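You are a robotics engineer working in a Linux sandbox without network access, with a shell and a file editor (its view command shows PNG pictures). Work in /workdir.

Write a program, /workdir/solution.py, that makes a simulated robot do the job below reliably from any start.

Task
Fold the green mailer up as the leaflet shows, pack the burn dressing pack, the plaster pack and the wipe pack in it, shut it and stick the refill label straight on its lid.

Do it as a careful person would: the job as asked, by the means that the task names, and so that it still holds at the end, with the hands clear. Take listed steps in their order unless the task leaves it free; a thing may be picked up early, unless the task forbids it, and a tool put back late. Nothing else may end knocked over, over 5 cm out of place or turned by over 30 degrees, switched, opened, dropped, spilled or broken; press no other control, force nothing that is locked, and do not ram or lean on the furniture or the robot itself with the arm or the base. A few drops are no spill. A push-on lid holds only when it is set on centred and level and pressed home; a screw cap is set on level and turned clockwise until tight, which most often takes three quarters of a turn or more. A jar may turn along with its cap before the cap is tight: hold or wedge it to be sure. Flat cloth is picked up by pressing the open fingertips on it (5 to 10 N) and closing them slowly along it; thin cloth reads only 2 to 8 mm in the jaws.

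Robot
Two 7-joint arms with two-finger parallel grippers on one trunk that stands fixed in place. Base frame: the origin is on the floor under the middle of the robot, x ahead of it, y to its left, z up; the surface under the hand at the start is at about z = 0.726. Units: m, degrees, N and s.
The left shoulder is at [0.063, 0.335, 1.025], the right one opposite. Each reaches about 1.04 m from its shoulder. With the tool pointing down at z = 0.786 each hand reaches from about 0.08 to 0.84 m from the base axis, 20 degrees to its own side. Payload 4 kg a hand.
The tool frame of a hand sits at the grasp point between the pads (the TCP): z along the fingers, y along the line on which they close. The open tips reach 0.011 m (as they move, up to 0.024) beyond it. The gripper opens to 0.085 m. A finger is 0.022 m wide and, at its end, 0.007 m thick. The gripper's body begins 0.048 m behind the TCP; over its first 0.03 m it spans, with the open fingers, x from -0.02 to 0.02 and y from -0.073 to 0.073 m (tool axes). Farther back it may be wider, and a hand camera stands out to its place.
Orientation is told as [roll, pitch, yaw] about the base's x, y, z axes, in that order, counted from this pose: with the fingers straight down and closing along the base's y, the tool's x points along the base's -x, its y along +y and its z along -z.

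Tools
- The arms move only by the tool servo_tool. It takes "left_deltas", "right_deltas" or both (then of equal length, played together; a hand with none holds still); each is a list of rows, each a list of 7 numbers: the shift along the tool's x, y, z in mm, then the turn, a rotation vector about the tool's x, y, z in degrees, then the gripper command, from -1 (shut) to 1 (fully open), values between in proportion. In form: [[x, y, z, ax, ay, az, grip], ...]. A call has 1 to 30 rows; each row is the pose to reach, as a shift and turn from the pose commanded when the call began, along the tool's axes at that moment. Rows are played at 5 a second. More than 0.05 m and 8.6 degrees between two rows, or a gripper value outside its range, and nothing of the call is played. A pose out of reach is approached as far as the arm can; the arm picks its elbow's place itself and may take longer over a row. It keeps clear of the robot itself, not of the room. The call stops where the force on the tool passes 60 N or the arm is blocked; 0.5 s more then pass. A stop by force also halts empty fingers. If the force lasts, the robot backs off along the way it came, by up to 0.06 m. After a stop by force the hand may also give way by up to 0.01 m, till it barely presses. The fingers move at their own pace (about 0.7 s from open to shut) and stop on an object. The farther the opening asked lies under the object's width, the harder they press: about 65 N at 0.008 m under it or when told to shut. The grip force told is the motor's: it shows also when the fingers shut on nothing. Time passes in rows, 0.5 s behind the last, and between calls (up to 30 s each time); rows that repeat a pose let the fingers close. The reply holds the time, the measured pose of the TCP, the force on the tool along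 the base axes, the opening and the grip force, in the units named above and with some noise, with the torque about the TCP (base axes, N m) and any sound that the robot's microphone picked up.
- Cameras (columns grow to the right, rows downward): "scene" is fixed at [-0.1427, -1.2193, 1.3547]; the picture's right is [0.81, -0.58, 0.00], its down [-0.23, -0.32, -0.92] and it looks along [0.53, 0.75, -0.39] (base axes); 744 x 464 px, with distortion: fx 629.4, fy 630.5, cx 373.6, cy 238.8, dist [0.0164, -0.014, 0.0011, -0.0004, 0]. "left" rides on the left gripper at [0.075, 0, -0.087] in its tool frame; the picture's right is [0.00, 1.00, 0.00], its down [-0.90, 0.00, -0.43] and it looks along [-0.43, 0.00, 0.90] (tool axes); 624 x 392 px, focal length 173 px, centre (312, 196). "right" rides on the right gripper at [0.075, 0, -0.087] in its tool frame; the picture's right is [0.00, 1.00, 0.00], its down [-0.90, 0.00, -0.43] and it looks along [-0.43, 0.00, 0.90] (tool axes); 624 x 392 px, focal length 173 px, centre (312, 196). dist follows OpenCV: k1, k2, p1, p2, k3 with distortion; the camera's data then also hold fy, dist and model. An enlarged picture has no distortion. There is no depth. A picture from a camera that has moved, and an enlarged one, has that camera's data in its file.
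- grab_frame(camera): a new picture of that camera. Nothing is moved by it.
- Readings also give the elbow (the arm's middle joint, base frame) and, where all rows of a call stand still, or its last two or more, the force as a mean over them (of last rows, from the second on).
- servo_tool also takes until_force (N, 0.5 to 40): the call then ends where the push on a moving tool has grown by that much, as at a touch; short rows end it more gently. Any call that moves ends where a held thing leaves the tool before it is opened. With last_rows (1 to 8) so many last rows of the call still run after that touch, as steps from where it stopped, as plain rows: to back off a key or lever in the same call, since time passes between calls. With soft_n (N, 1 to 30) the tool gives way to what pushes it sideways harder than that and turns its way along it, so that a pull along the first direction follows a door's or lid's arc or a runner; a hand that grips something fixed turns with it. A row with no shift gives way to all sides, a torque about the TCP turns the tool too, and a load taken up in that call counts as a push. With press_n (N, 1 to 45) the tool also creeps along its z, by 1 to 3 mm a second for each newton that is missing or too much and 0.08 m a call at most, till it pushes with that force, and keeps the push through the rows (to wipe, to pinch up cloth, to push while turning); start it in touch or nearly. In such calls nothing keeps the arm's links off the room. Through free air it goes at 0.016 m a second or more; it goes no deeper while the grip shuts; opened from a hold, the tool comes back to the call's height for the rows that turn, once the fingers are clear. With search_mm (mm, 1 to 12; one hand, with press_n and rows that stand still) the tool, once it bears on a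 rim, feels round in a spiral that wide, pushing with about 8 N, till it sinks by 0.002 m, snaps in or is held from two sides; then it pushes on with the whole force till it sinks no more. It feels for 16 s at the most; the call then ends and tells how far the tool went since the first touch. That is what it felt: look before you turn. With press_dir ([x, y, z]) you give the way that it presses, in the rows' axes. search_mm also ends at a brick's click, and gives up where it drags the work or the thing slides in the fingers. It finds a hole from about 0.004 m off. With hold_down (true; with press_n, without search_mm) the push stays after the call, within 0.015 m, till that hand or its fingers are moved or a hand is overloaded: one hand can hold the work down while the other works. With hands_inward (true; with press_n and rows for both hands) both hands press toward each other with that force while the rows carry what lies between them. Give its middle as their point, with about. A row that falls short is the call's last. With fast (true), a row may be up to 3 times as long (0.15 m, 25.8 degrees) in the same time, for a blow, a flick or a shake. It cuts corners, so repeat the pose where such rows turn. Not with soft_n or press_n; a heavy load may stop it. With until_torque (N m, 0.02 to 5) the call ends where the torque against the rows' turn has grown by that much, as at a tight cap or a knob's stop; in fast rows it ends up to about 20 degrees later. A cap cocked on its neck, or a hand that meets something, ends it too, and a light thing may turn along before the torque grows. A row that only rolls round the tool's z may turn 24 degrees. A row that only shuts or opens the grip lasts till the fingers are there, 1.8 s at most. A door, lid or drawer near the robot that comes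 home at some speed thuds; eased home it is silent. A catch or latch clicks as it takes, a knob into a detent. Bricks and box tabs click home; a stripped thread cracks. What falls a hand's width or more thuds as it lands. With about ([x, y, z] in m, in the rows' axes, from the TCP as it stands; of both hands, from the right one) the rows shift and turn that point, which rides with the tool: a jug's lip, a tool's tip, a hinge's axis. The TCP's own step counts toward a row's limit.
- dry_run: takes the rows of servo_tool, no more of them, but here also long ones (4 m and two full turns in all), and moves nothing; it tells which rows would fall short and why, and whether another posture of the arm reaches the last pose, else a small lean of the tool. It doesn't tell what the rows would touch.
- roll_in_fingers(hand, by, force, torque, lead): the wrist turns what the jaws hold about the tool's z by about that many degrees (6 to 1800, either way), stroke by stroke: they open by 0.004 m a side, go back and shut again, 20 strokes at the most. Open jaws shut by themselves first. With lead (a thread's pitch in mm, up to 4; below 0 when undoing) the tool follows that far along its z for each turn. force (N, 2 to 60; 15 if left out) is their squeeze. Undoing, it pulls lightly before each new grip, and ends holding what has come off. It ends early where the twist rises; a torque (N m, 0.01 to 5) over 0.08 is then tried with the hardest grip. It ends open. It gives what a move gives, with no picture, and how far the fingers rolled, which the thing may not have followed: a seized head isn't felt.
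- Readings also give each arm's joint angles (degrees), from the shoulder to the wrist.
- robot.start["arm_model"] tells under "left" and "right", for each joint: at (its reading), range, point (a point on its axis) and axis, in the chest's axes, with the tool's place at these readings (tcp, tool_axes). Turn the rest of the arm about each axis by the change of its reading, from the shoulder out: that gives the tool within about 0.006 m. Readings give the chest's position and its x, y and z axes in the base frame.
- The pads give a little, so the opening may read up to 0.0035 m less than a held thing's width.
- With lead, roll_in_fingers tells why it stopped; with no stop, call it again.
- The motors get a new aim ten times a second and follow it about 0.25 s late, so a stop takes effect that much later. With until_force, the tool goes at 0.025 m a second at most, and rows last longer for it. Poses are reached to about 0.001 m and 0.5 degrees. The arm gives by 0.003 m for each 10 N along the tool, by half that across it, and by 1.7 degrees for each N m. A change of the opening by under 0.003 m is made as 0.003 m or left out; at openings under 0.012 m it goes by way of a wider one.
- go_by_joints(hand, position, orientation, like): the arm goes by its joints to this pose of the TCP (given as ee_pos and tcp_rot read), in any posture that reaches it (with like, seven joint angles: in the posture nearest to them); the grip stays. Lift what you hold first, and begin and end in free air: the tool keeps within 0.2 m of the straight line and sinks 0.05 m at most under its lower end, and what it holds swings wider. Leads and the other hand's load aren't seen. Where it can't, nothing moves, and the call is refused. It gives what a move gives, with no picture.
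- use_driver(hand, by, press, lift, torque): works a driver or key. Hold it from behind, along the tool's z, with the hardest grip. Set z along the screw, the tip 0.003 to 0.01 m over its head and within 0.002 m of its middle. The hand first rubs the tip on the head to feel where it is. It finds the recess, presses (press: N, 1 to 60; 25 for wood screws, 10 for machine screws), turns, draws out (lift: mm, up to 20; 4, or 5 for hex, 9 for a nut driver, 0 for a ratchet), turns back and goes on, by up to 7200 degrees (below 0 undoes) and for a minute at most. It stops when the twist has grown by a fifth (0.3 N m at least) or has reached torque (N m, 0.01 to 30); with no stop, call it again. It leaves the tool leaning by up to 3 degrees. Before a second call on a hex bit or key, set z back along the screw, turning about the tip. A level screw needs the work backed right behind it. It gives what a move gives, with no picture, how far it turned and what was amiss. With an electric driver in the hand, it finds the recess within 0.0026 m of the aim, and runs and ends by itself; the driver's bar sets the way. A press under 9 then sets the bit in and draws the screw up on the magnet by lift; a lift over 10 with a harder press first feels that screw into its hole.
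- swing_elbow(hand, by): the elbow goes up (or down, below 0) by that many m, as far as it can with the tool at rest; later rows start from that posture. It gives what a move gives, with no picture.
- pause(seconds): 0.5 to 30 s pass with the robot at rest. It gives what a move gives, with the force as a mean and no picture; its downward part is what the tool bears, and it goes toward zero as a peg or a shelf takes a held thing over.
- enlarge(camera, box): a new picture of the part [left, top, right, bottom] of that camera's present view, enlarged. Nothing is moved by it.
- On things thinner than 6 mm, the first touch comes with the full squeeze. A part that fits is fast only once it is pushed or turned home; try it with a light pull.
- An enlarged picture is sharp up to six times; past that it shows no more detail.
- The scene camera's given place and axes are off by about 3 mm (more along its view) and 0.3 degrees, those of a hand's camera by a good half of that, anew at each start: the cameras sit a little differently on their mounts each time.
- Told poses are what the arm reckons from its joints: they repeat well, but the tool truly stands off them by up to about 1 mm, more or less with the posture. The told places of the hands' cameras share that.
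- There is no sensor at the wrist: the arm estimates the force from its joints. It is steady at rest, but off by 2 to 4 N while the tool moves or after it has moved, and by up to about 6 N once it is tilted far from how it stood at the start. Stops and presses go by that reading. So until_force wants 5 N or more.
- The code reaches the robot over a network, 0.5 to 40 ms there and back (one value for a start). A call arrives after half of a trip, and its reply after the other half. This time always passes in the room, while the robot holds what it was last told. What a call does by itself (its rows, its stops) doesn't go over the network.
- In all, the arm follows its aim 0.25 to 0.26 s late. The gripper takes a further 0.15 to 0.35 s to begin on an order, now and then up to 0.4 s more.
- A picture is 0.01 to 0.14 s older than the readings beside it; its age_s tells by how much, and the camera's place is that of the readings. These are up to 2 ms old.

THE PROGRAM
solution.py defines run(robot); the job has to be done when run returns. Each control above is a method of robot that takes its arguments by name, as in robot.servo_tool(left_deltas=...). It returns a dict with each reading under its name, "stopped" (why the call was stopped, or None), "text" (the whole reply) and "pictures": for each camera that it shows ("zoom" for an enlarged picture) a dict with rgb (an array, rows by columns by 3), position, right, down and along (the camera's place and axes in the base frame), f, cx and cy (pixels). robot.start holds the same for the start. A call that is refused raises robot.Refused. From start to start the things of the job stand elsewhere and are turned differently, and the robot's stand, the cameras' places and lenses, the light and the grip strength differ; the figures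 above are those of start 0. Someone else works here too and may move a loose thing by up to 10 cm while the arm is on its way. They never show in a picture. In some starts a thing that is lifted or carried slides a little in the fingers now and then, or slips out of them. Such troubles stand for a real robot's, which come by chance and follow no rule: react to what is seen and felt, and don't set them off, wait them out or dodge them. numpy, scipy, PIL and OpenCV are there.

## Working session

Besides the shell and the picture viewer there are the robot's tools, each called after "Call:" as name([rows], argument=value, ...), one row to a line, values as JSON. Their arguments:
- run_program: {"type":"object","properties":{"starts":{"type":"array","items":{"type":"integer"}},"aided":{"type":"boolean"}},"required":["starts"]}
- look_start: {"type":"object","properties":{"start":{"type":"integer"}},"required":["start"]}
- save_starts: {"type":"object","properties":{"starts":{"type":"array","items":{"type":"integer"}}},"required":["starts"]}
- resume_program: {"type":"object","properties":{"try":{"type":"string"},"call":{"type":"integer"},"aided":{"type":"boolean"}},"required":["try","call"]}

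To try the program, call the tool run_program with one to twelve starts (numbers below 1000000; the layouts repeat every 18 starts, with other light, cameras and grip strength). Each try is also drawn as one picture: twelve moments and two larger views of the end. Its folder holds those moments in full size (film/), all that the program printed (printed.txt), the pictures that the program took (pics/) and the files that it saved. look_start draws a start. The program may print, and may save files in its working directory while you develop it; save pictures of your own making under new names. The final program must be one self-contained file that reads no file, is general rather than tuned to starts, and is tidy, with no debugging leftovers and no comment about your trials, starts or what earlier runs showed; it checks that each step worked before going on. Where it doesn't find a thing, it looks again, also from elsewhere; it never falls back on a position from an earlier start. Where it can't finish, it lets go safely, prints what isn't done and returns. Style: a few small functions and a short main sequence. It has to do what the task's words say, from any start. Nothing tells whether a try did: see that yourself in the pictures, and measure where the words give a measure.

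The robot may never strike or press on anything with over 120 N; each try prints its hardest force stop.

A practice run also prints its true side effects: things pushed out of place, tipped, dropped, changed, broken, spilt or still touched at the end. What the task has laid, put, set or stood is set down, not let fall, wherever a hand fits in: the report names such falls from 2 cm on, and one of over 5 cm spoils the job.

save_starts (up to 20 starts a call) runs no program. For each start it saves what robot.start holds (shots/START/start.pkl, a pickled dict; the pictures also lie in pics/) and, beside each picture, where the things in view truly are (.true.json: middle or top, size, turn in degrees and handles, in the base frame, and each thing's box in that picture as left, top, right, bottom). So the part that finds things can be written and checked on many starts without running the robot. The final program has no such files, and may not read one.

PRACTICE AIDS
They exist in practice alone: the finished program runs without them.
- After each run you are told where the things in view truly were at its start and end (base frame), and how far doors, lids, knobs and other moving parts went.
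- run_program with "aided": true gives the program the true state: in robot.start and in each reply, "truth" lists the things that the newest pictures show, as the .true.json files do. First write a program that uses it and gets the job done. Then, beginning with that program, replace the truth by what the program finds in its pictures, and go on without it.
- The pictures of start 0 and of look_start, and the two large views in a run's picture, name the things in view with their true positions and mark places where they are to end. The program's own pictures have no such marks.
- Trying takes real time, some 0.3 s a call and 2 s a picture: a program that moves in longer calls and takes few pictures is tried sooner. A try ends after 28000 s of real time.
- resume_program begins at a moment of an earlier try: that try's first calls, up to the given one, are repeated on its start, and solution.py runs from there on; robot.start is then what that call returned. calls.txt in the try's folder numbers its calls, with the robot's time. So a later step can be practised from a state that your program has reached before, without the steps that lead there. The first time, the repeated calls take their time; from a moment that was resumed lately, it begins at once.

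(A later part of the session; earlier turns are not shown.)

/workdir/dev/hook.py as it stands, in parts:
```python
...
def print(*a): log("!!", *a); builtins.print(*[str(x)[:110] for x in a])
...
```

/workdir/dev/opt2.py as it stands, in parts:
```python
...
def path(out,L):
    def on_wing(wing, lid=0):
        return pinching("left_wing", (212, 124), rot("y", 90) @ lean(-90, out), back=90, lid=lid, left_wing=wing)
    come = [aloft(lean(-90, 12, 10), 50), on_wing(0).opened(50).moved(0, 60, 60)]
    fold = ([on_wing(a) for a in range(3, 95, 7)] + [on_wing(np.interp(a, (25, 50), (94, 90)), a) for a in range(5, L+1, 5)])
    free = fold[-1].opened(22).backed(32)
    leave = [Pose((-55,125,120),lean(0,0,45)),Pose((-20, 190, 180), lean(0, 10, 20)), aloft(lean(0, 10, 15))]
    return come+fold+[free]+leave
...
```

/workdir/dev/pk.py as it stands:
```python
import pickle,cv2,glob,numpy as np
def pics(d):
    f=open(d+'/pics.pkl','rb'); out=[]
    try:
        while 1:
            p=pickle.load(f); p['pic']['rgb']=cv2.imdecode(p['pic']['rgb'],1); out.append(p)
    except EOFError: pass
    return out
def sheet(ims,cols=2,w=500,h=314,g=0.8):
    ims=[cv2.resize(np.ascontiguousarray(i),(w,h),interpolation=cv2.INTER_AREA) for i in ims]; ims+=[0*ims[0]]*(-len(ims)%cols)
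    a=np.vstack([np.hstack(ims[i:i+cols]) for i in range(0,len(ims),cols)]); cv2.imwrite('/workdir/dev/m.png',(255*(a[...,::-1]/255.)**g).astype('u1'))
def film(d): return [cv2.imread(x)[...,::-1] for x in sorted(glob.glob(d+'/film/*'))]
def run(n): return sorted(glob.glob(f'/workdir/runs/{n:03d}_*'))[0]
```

View /workdir/dev/m_packs.png

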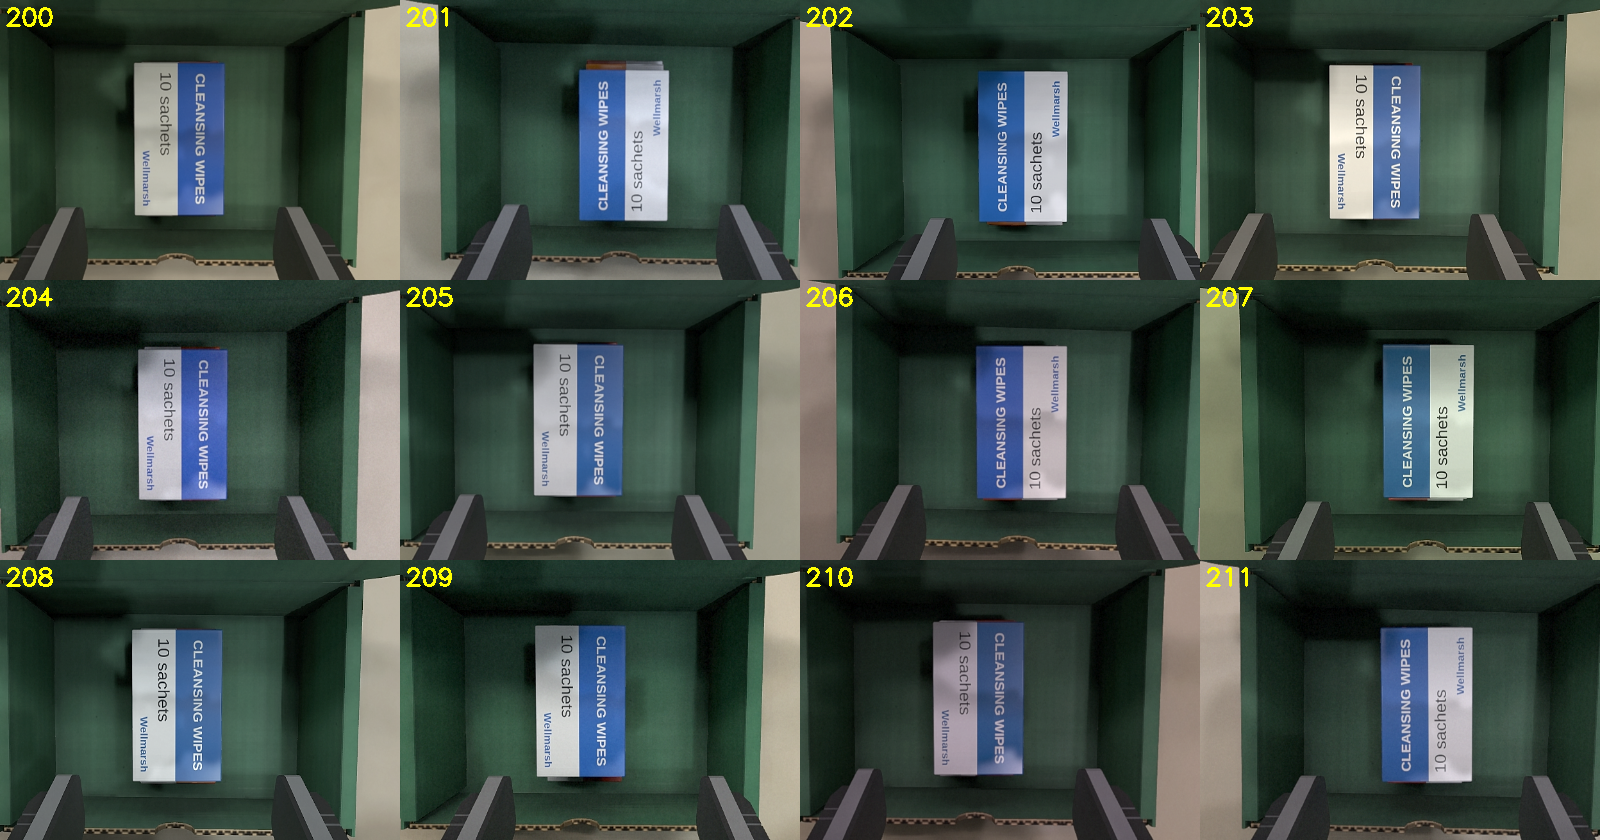

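View /workdir/dev/m_ends.png

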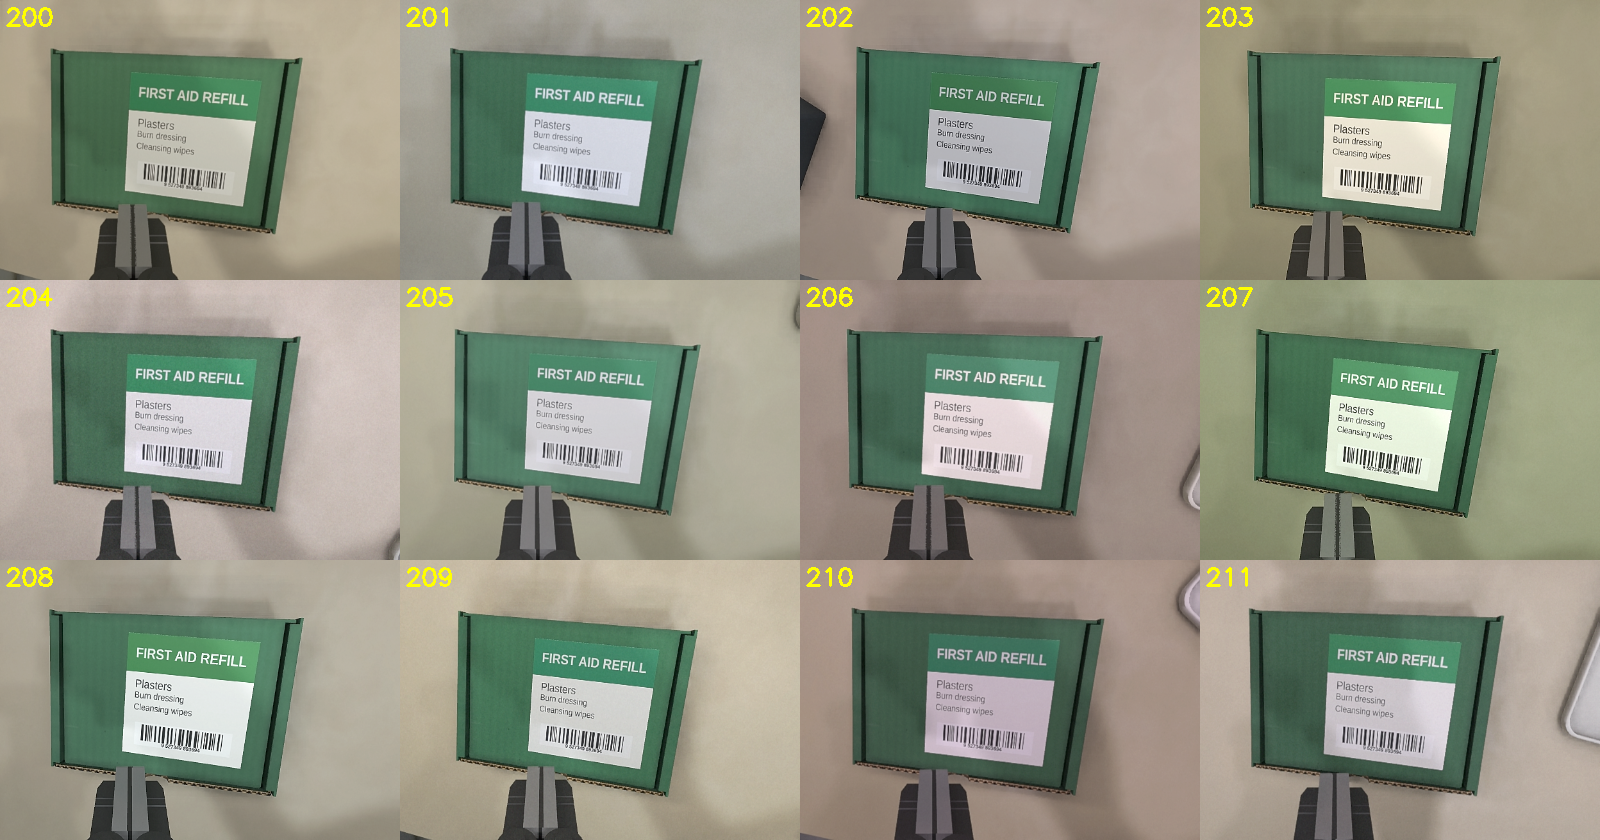

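```bash
cd /workdir && cat > dev/mont2.py <<'E'
import sys,glob,json,cv2,numpy as np,os
sys.path.insert(0,'dev')
from pk import sheet
ims=[]
for d in sorted(glob.glob('runs/102_*')):
    fs=sorted(glob.glob(d+'/pics/*.png'))
    names=[os.path.basename(f).split('_')[1][:-4] for f in fs]
    got=[]
    for i in range(len(fs)-2):
        if names[i:i+3]==['right','right','zoom']:
            im=cv2.resize(cv2.imread(fs[i+2]),(260,180))
            h=cv2.cvtColor(im,cv2.COLOR_BGR2HSV)
            if ((h[...,0]>45)&(h[...,0]<95)&(h[...,1]>60)&(h[...,2]<140)).mean()>0.4:
                cv2.putText(im,d[-3:],(5,20),0,0.6,(0,255,255),2); got.append(im[...,::-1])
    print(d,len(got)); ims+=(got+[0*got[0]]*3)[:3]
sheet(ims,6,260,180); os.rename('dev/m.png','dev/m_packs3.png')
E
python dev/mont2.py; head -c 600 runs/102_start202/calls.txt; echo; grep -il "thud\|crack" runs/102_*/calls.txt; for s in 202 209; do ls runs/102_start$s/pics | grep png | awk -F_ '$1>350 && $1<470' | tr '\n' ' '; echo; done; sed -n '/^def grip_lightly/,/^def shut/p' solution.py | head -120
```

```text
runs/102_start200 3
runs/102_start201 3
runs/102_start202 3
runs/102_start203 3
runs/102_start204 3
runs/102_start205 3
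runs/102_start206 3
runs/102_start207 3
runs/102_start208 3
runs/102_start209 3
runs/102_start210 3
runs/102_start211 3
1 8.6 s go_by_joints
2 10.7 s servo_tool
3 17.4 s go_by_joints
4 19.6 s servo_tool
5 19.6 s grab_frame
6 19.7 s grab_frame
7 24.3 s go_by_joints
8 28.7 s go_by_joints
9 29.8 s servo_tool
10 29.9 s grab_frame
11 29.9 s enlarge
12 29.9 s grab_frame
13 30.0 s enlarge
14 32.5 s servo_tool
15 35.3 s servo_tool
16 38.1 s servo_tool
17 39.7 s servo_tool
18 46.2 s servo_tool
19 52.0 s servo_tool
20 53.9 s servo_tool
21 53.9 s grab_frame
22 54.0 s enlarge
23 54.0 s grab_frame
24 54.1 s enlarge
25 59.3 s go_by_joints
26 65.9 s go_by_joints
27 69.0 s servo_tool
28 70.8 s servo_tool
29 74.5 s servo_tool
3
351_right.png 352_zoom.png 359_right.png 360_right.png 361_zoom.png 366_right.png 367_right.png 368_zoom.png 371_right.png 372_right.png 373_zoom.png 383_left.png 384_zoom.png 385_right.png 386_zoom.png 389_right.png 390_right.png 391_zoom.png 394_right.png 395_right.png 396_zoom.png 433_left.png 434_zoom.png 435_right.png 436_zoom.png 443_right.png 444_right.png 445_zoom.png 459_left.png 460_zoom.png 461_right.png 462_zoom.png 469_left.png 
377_left.png 378_zoom.png 379_right.png 380_zoom.png 387_right.png 388_right.png 389_zoom.png 394_right.png 395_right.png 396_zoom.png 399_right.png 400_right.png 401_zoom.png 411_left.png 412_zoom.png 413_right.png 414_zoom.png 417_right.png 418_right.png 419_zoom.png 422_right.png 423_right.png 424_zoom.png 460_left.png 461_zoom.png 462_right.png 463_zoom.png 
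def grip_lightly(rig, side, width):
    """Shuts the jaws by degrees on a light carton, never a whole millimetre under its width."""
    gap = width - 0.2
    for enough in np.linspace(2.2, 0.8, 15):
        rig.jaws(side, gap + 7)
        rig.jaws(side, gap)
        force = rig.mean_grip(side)
        if force > enough:
            rig.holding[side] = gap - 5
            return gap
        gap = max(gap - 0.25, rig.gap(side) - 0.75 if force > 0.25 else 0)
    raise Trouble("the jaws missed the pack")


def stack(rig, box, pack, number):
    """The right hand takes a pack and stacks it in the middle of the box."""
    def at(u, v, h, gap=74):
        return Pose((u, v, h + 11 + abs(stretch) / 3), lean(0, stretch, 22), gap)

    floor, aside = CARD + PACK_HEIGHT * number, to_frame(pack, SHOULDERS[RIGHT])[1]
    stretch = np.interp(aside, (-730, -680, 680, 730), (6, 0, 0, -6))
    bring = [(-45, 190, 84), (-45, 0, 84), (1, 0, 80)]
    for _ in range(3):
        path = ([at(0, 0, h).placed(pack, RIGHT) for h in (130, 0, 84)]
                + [at(*spot).placed(box, RIGHT) for spot in (*bring, (1, 0, floor))])
        rig.approach(RIGHT, path)
        rig.move(pack, {RIGHT: [at(-20 - 12 * rig.retries, 0, 80)]})
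        before, pack = pack, see_pack(rig, box, number, near(pack, 70, 45))
        check(pack, "the pack is no longer there")
        if apart(pack, before) < 12:
            break
    rig.move(pack, {RIGHT: [at(0, 0, 25)]})
    rig.move(pack, {RIGHT: [at(0, 0, 0)]}, until_force=8)
    gap = grip_lightly(rig, RIGHT, PACKS[number][2])
    rig.move(pack, {RIGHT: [at(0, 0, 84, gap)]}, step=15)
    rig.move(box, {RIGHT: [at(*bring[0], gap)]}, step=25)
    look(rig, box)
    rig.move(box, {RIGHT: [at(*spot, gap) for spot in bring]}, step=25)
    rig.move(box, {RIGHT: [at(1, 0, floor + 6, gap)]}, until_force=8)
    rig.move(box, {RIGHT: [at(1, 0, floor - 2, gap)]}, step=4)
    rig.holding.clear()
    rig.jaws(RIGHT, gap + 14)
    rig.move(box, {RIGHT: [at(1, 0, 90, gap + 14)]}, step=20)


def put_in(rig, bench, box, number):
    """Packs a pack that lies outside the box, and looks whether its colour now tops the stack."""
    colour, length, width = PACKS[number]
    above, beside = (Pose(tip, lean(0, 0, 22), 66) for tip in ((-30, 0, 140), (-45, 230, 210)))
    centre_box(rig, bench, box)
    if pack := find_pack(rig, bench, box, number):
        if rig.retries:
            make_room(rig, box, pack, number)
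        stack(rig, box, pack, number)
    rig.move(box, {RIGHT: [above.moved(0, 15 * rig.retries, 0)]})
    inside = find_printed(rig, RIGHT, colour, length, width / 2,
                          box["z"] + CARD + PACK_HEIGHT * (number + 1), near(box, 65, 95))
    rig.move(box, {RIGHT: [beside]})
    check(inside and abs(inside["hue"] - box.get("top_hue", np.inf)) > 15, "the pack is not in the box")
    box["top_hue"] = inside["hue"]


# ---------------------------------------------------------------- shutting the lid

BRACED_X = 555


def wings_inside(box):
    return box.get("lid", 0) > 24 and min(box["left_wing"], box["right_wing"]) > 45


def fold_wings(rig, bench, box):
    """Both hands fold a wing each and tilt the lid till the wings are inside the side walls."""
    def on_wing(wing, lid):
        return pinching("left_wing", (214, 116), rot("y", 90) @ lean(-90, 12),
                        back=90, lid=lid, left_wing=wing)

    if wings_inside(box):
        return
    centre_box(rig, bench, box)
    square(box, "back")
    lid, come, fold = box.setdefault("lid", 0), {}, {}
    tilt = [on_wing(np.interp(a, (25, 50), (94, 90)), a) for a in np.linspace(lid, 58, 13)[1:]]
    leave = [Pose((-60, 105, 130), lean(0, 0, 40)), Pose((-35, 170, 170), lean(0, 0, 20)),
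             Pose((-20, 180, 300), lean(0, 0, 15))]
    for side, hand in HANDS.items():
        fold[side] = [on_wing(a, lid) for a in np.linspace(box.setdefault(hand + "_wing", 0), 94, 14)]
        come[side] = [Pose((30, 175, 300), lean(-90, 5, 8), 50),
                      fold[side][0].opened(50).moved(0, 40, 70)]
        rig.prepare(box, side, come[side] + fold[side] + tilt + [tilt[-1].backed(32)] + leave)
    rig.move(box, come)
    rig.pinch(box, {side: fold[side][0] for side in HANDS}, 50, 35)
    rig.move(box, {side: fold[side] + tilt for side in HANDS})
    rig.wait(8)
    rig.release(HANDS, 22, 32)
    rig.move(box, dict.fromkeys(HANDS, leave), step=20)
    look(rig, box, lid=38, left_wing=85, right_wing=85)
    check(wings_inside(box), "the wings are not inside the walls")


def brace_box(rig, box):
    """The left hand stands behind the back wall, so that the box stays. Gives its way back."""
    stop = Pose((71, 0, 55), lean(-15, 38, -19))
    way = [aloft(lean(0, 10, 15)), stop.moved(30, 170, 150), stop.moved(15, 20, 15), stop.moved(12, 0, 0)]
    rig.prepare(box, LEFT, way + [stop])
    rig.move(box, {LEFT: way})
    rig.move(box, {LEFT: [stop]}, step=4)
    return way[::-1]


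def fold_tuck(rig, bench, box):
    """From the side, the right hand creases the tuck flap, and the lid so that it rests half shut."""
    def on_tuck(*stops):
        return [pinching("tuck", (284, 64), rot("y", 90) @ lean(90, 90), back=90, lid=lid, tuck=tuck)
                for lid, tuck in through(*stops)]

    if box.setdefault("tuck", 0) > 40:
        return
    square(box, "left_wing", "right_wing", angle=87)
    square(box, "lid", angle=box["lid"])
```

View /workdir/dev/m_packs3.png

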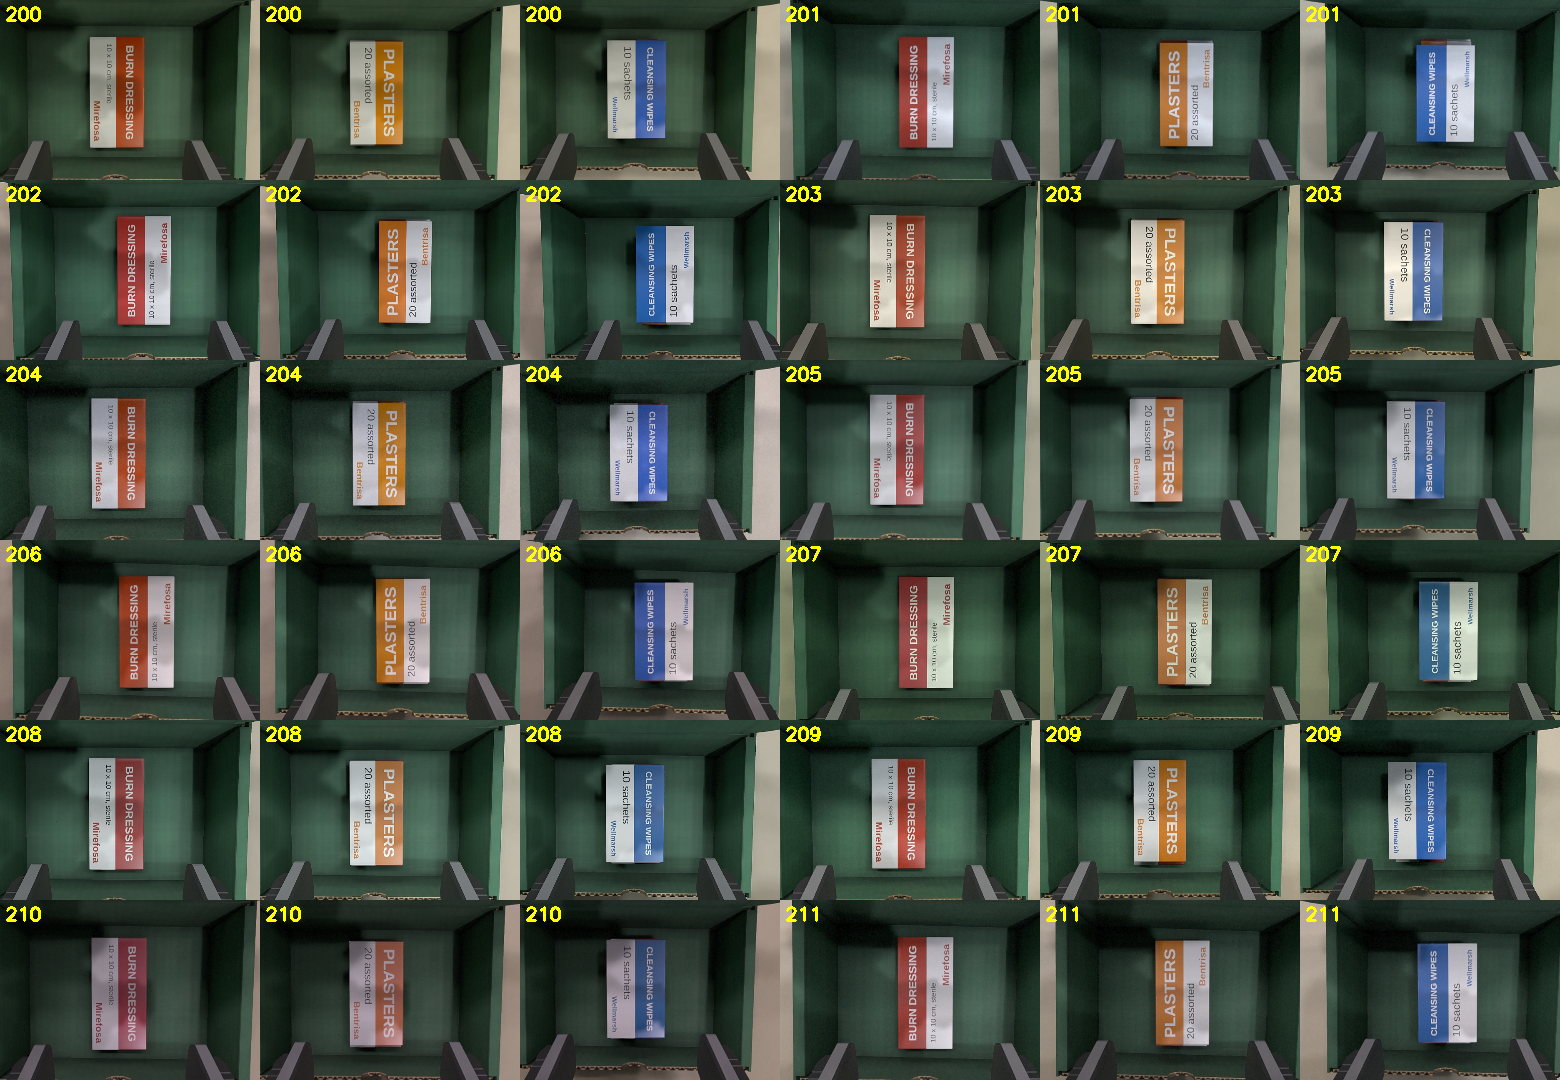

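```bash
cd /workdir && python - <<'E'
import sys,cv2,glob
sys.path.insert(0,'dev')
from pk import sheet
ims=[]
for s,ns in ((202,(367,372,385,390)),(209,(395,400,413,418))):
    for n in ns:
        im=cv2.imread(f'runs/102_start{s}/pics/{n}_right.png'); cv2.putText(im,f'{s}/{n}',(5,25),0,0.8,(0,255,255),2); ims.append(im[...,::-1])
sheet(ims,4,440,276)
E
```

```text
(no output)
```

View /workdir/dev/m.png

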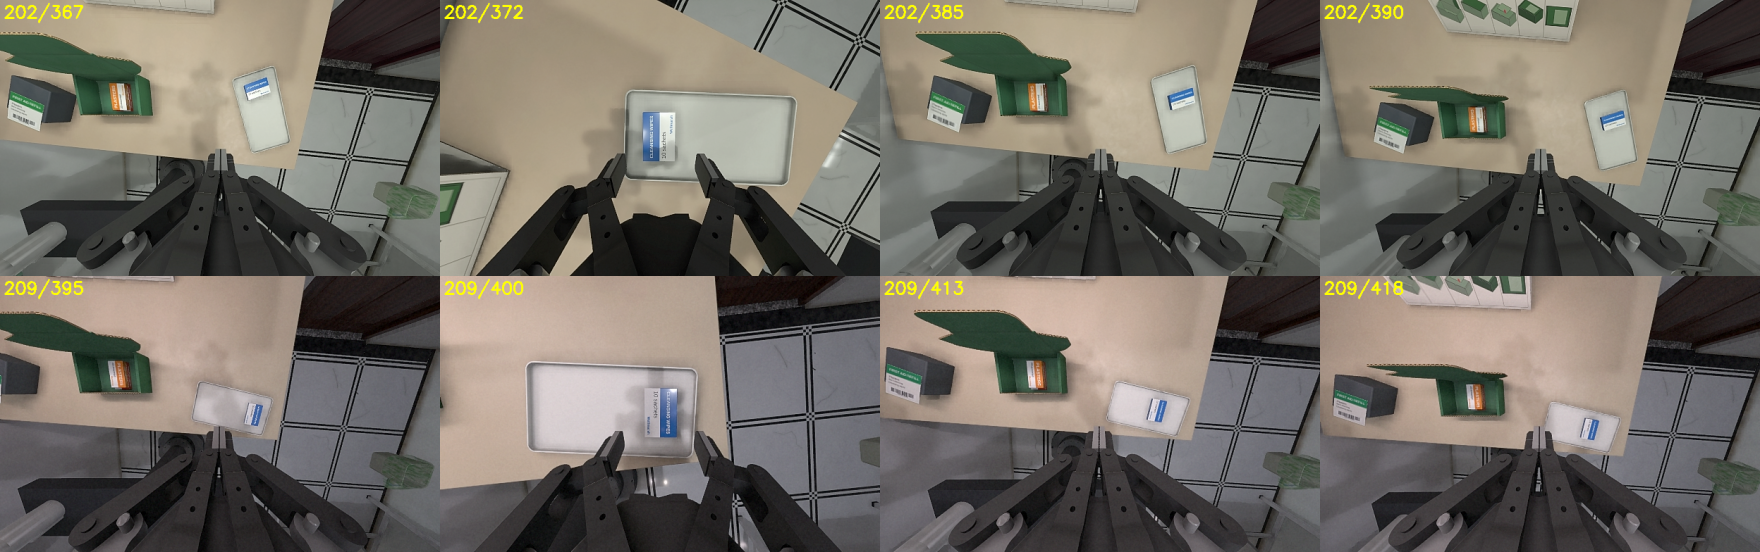

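```bash
cd /workdir && cmp solution.py runs/102_start211/solution.py && echo "solution.py = file last run"; for d in runs/082_*; do [ -s $d/printed.txt ] && echo "$d: $(cut -c1-130 $d/printed.txt | tail -4)"; done; true
```

```text
solution.py = file last run
runs/082_start101: Trying to raise the left wall: the hold slipped.
runs/082_start104: Trying to pack the wipe pack: the hold slipped.
runs/082_start105: Trying to fold the front wall: the front wall does not stand.
runs/082_start108: Trying to pack the wipe pack: a move stopped: stopped in row 1 (right hand): the force on the tool changed by as much as was asked
runs/082_start109: Trying to fold the front wall: a move stopped: stopped in row 20 (left hand): the arm was blocked (hand on something outside); the
Trying to fold the front wall: the fingers touched nothing.
Trying to fold the front wall: the fingers touched nothing.
Stopped, as a step keeps failing. Not done: fold the front wall, fold the back wall, fold the right ears in, raise the right wall,
```

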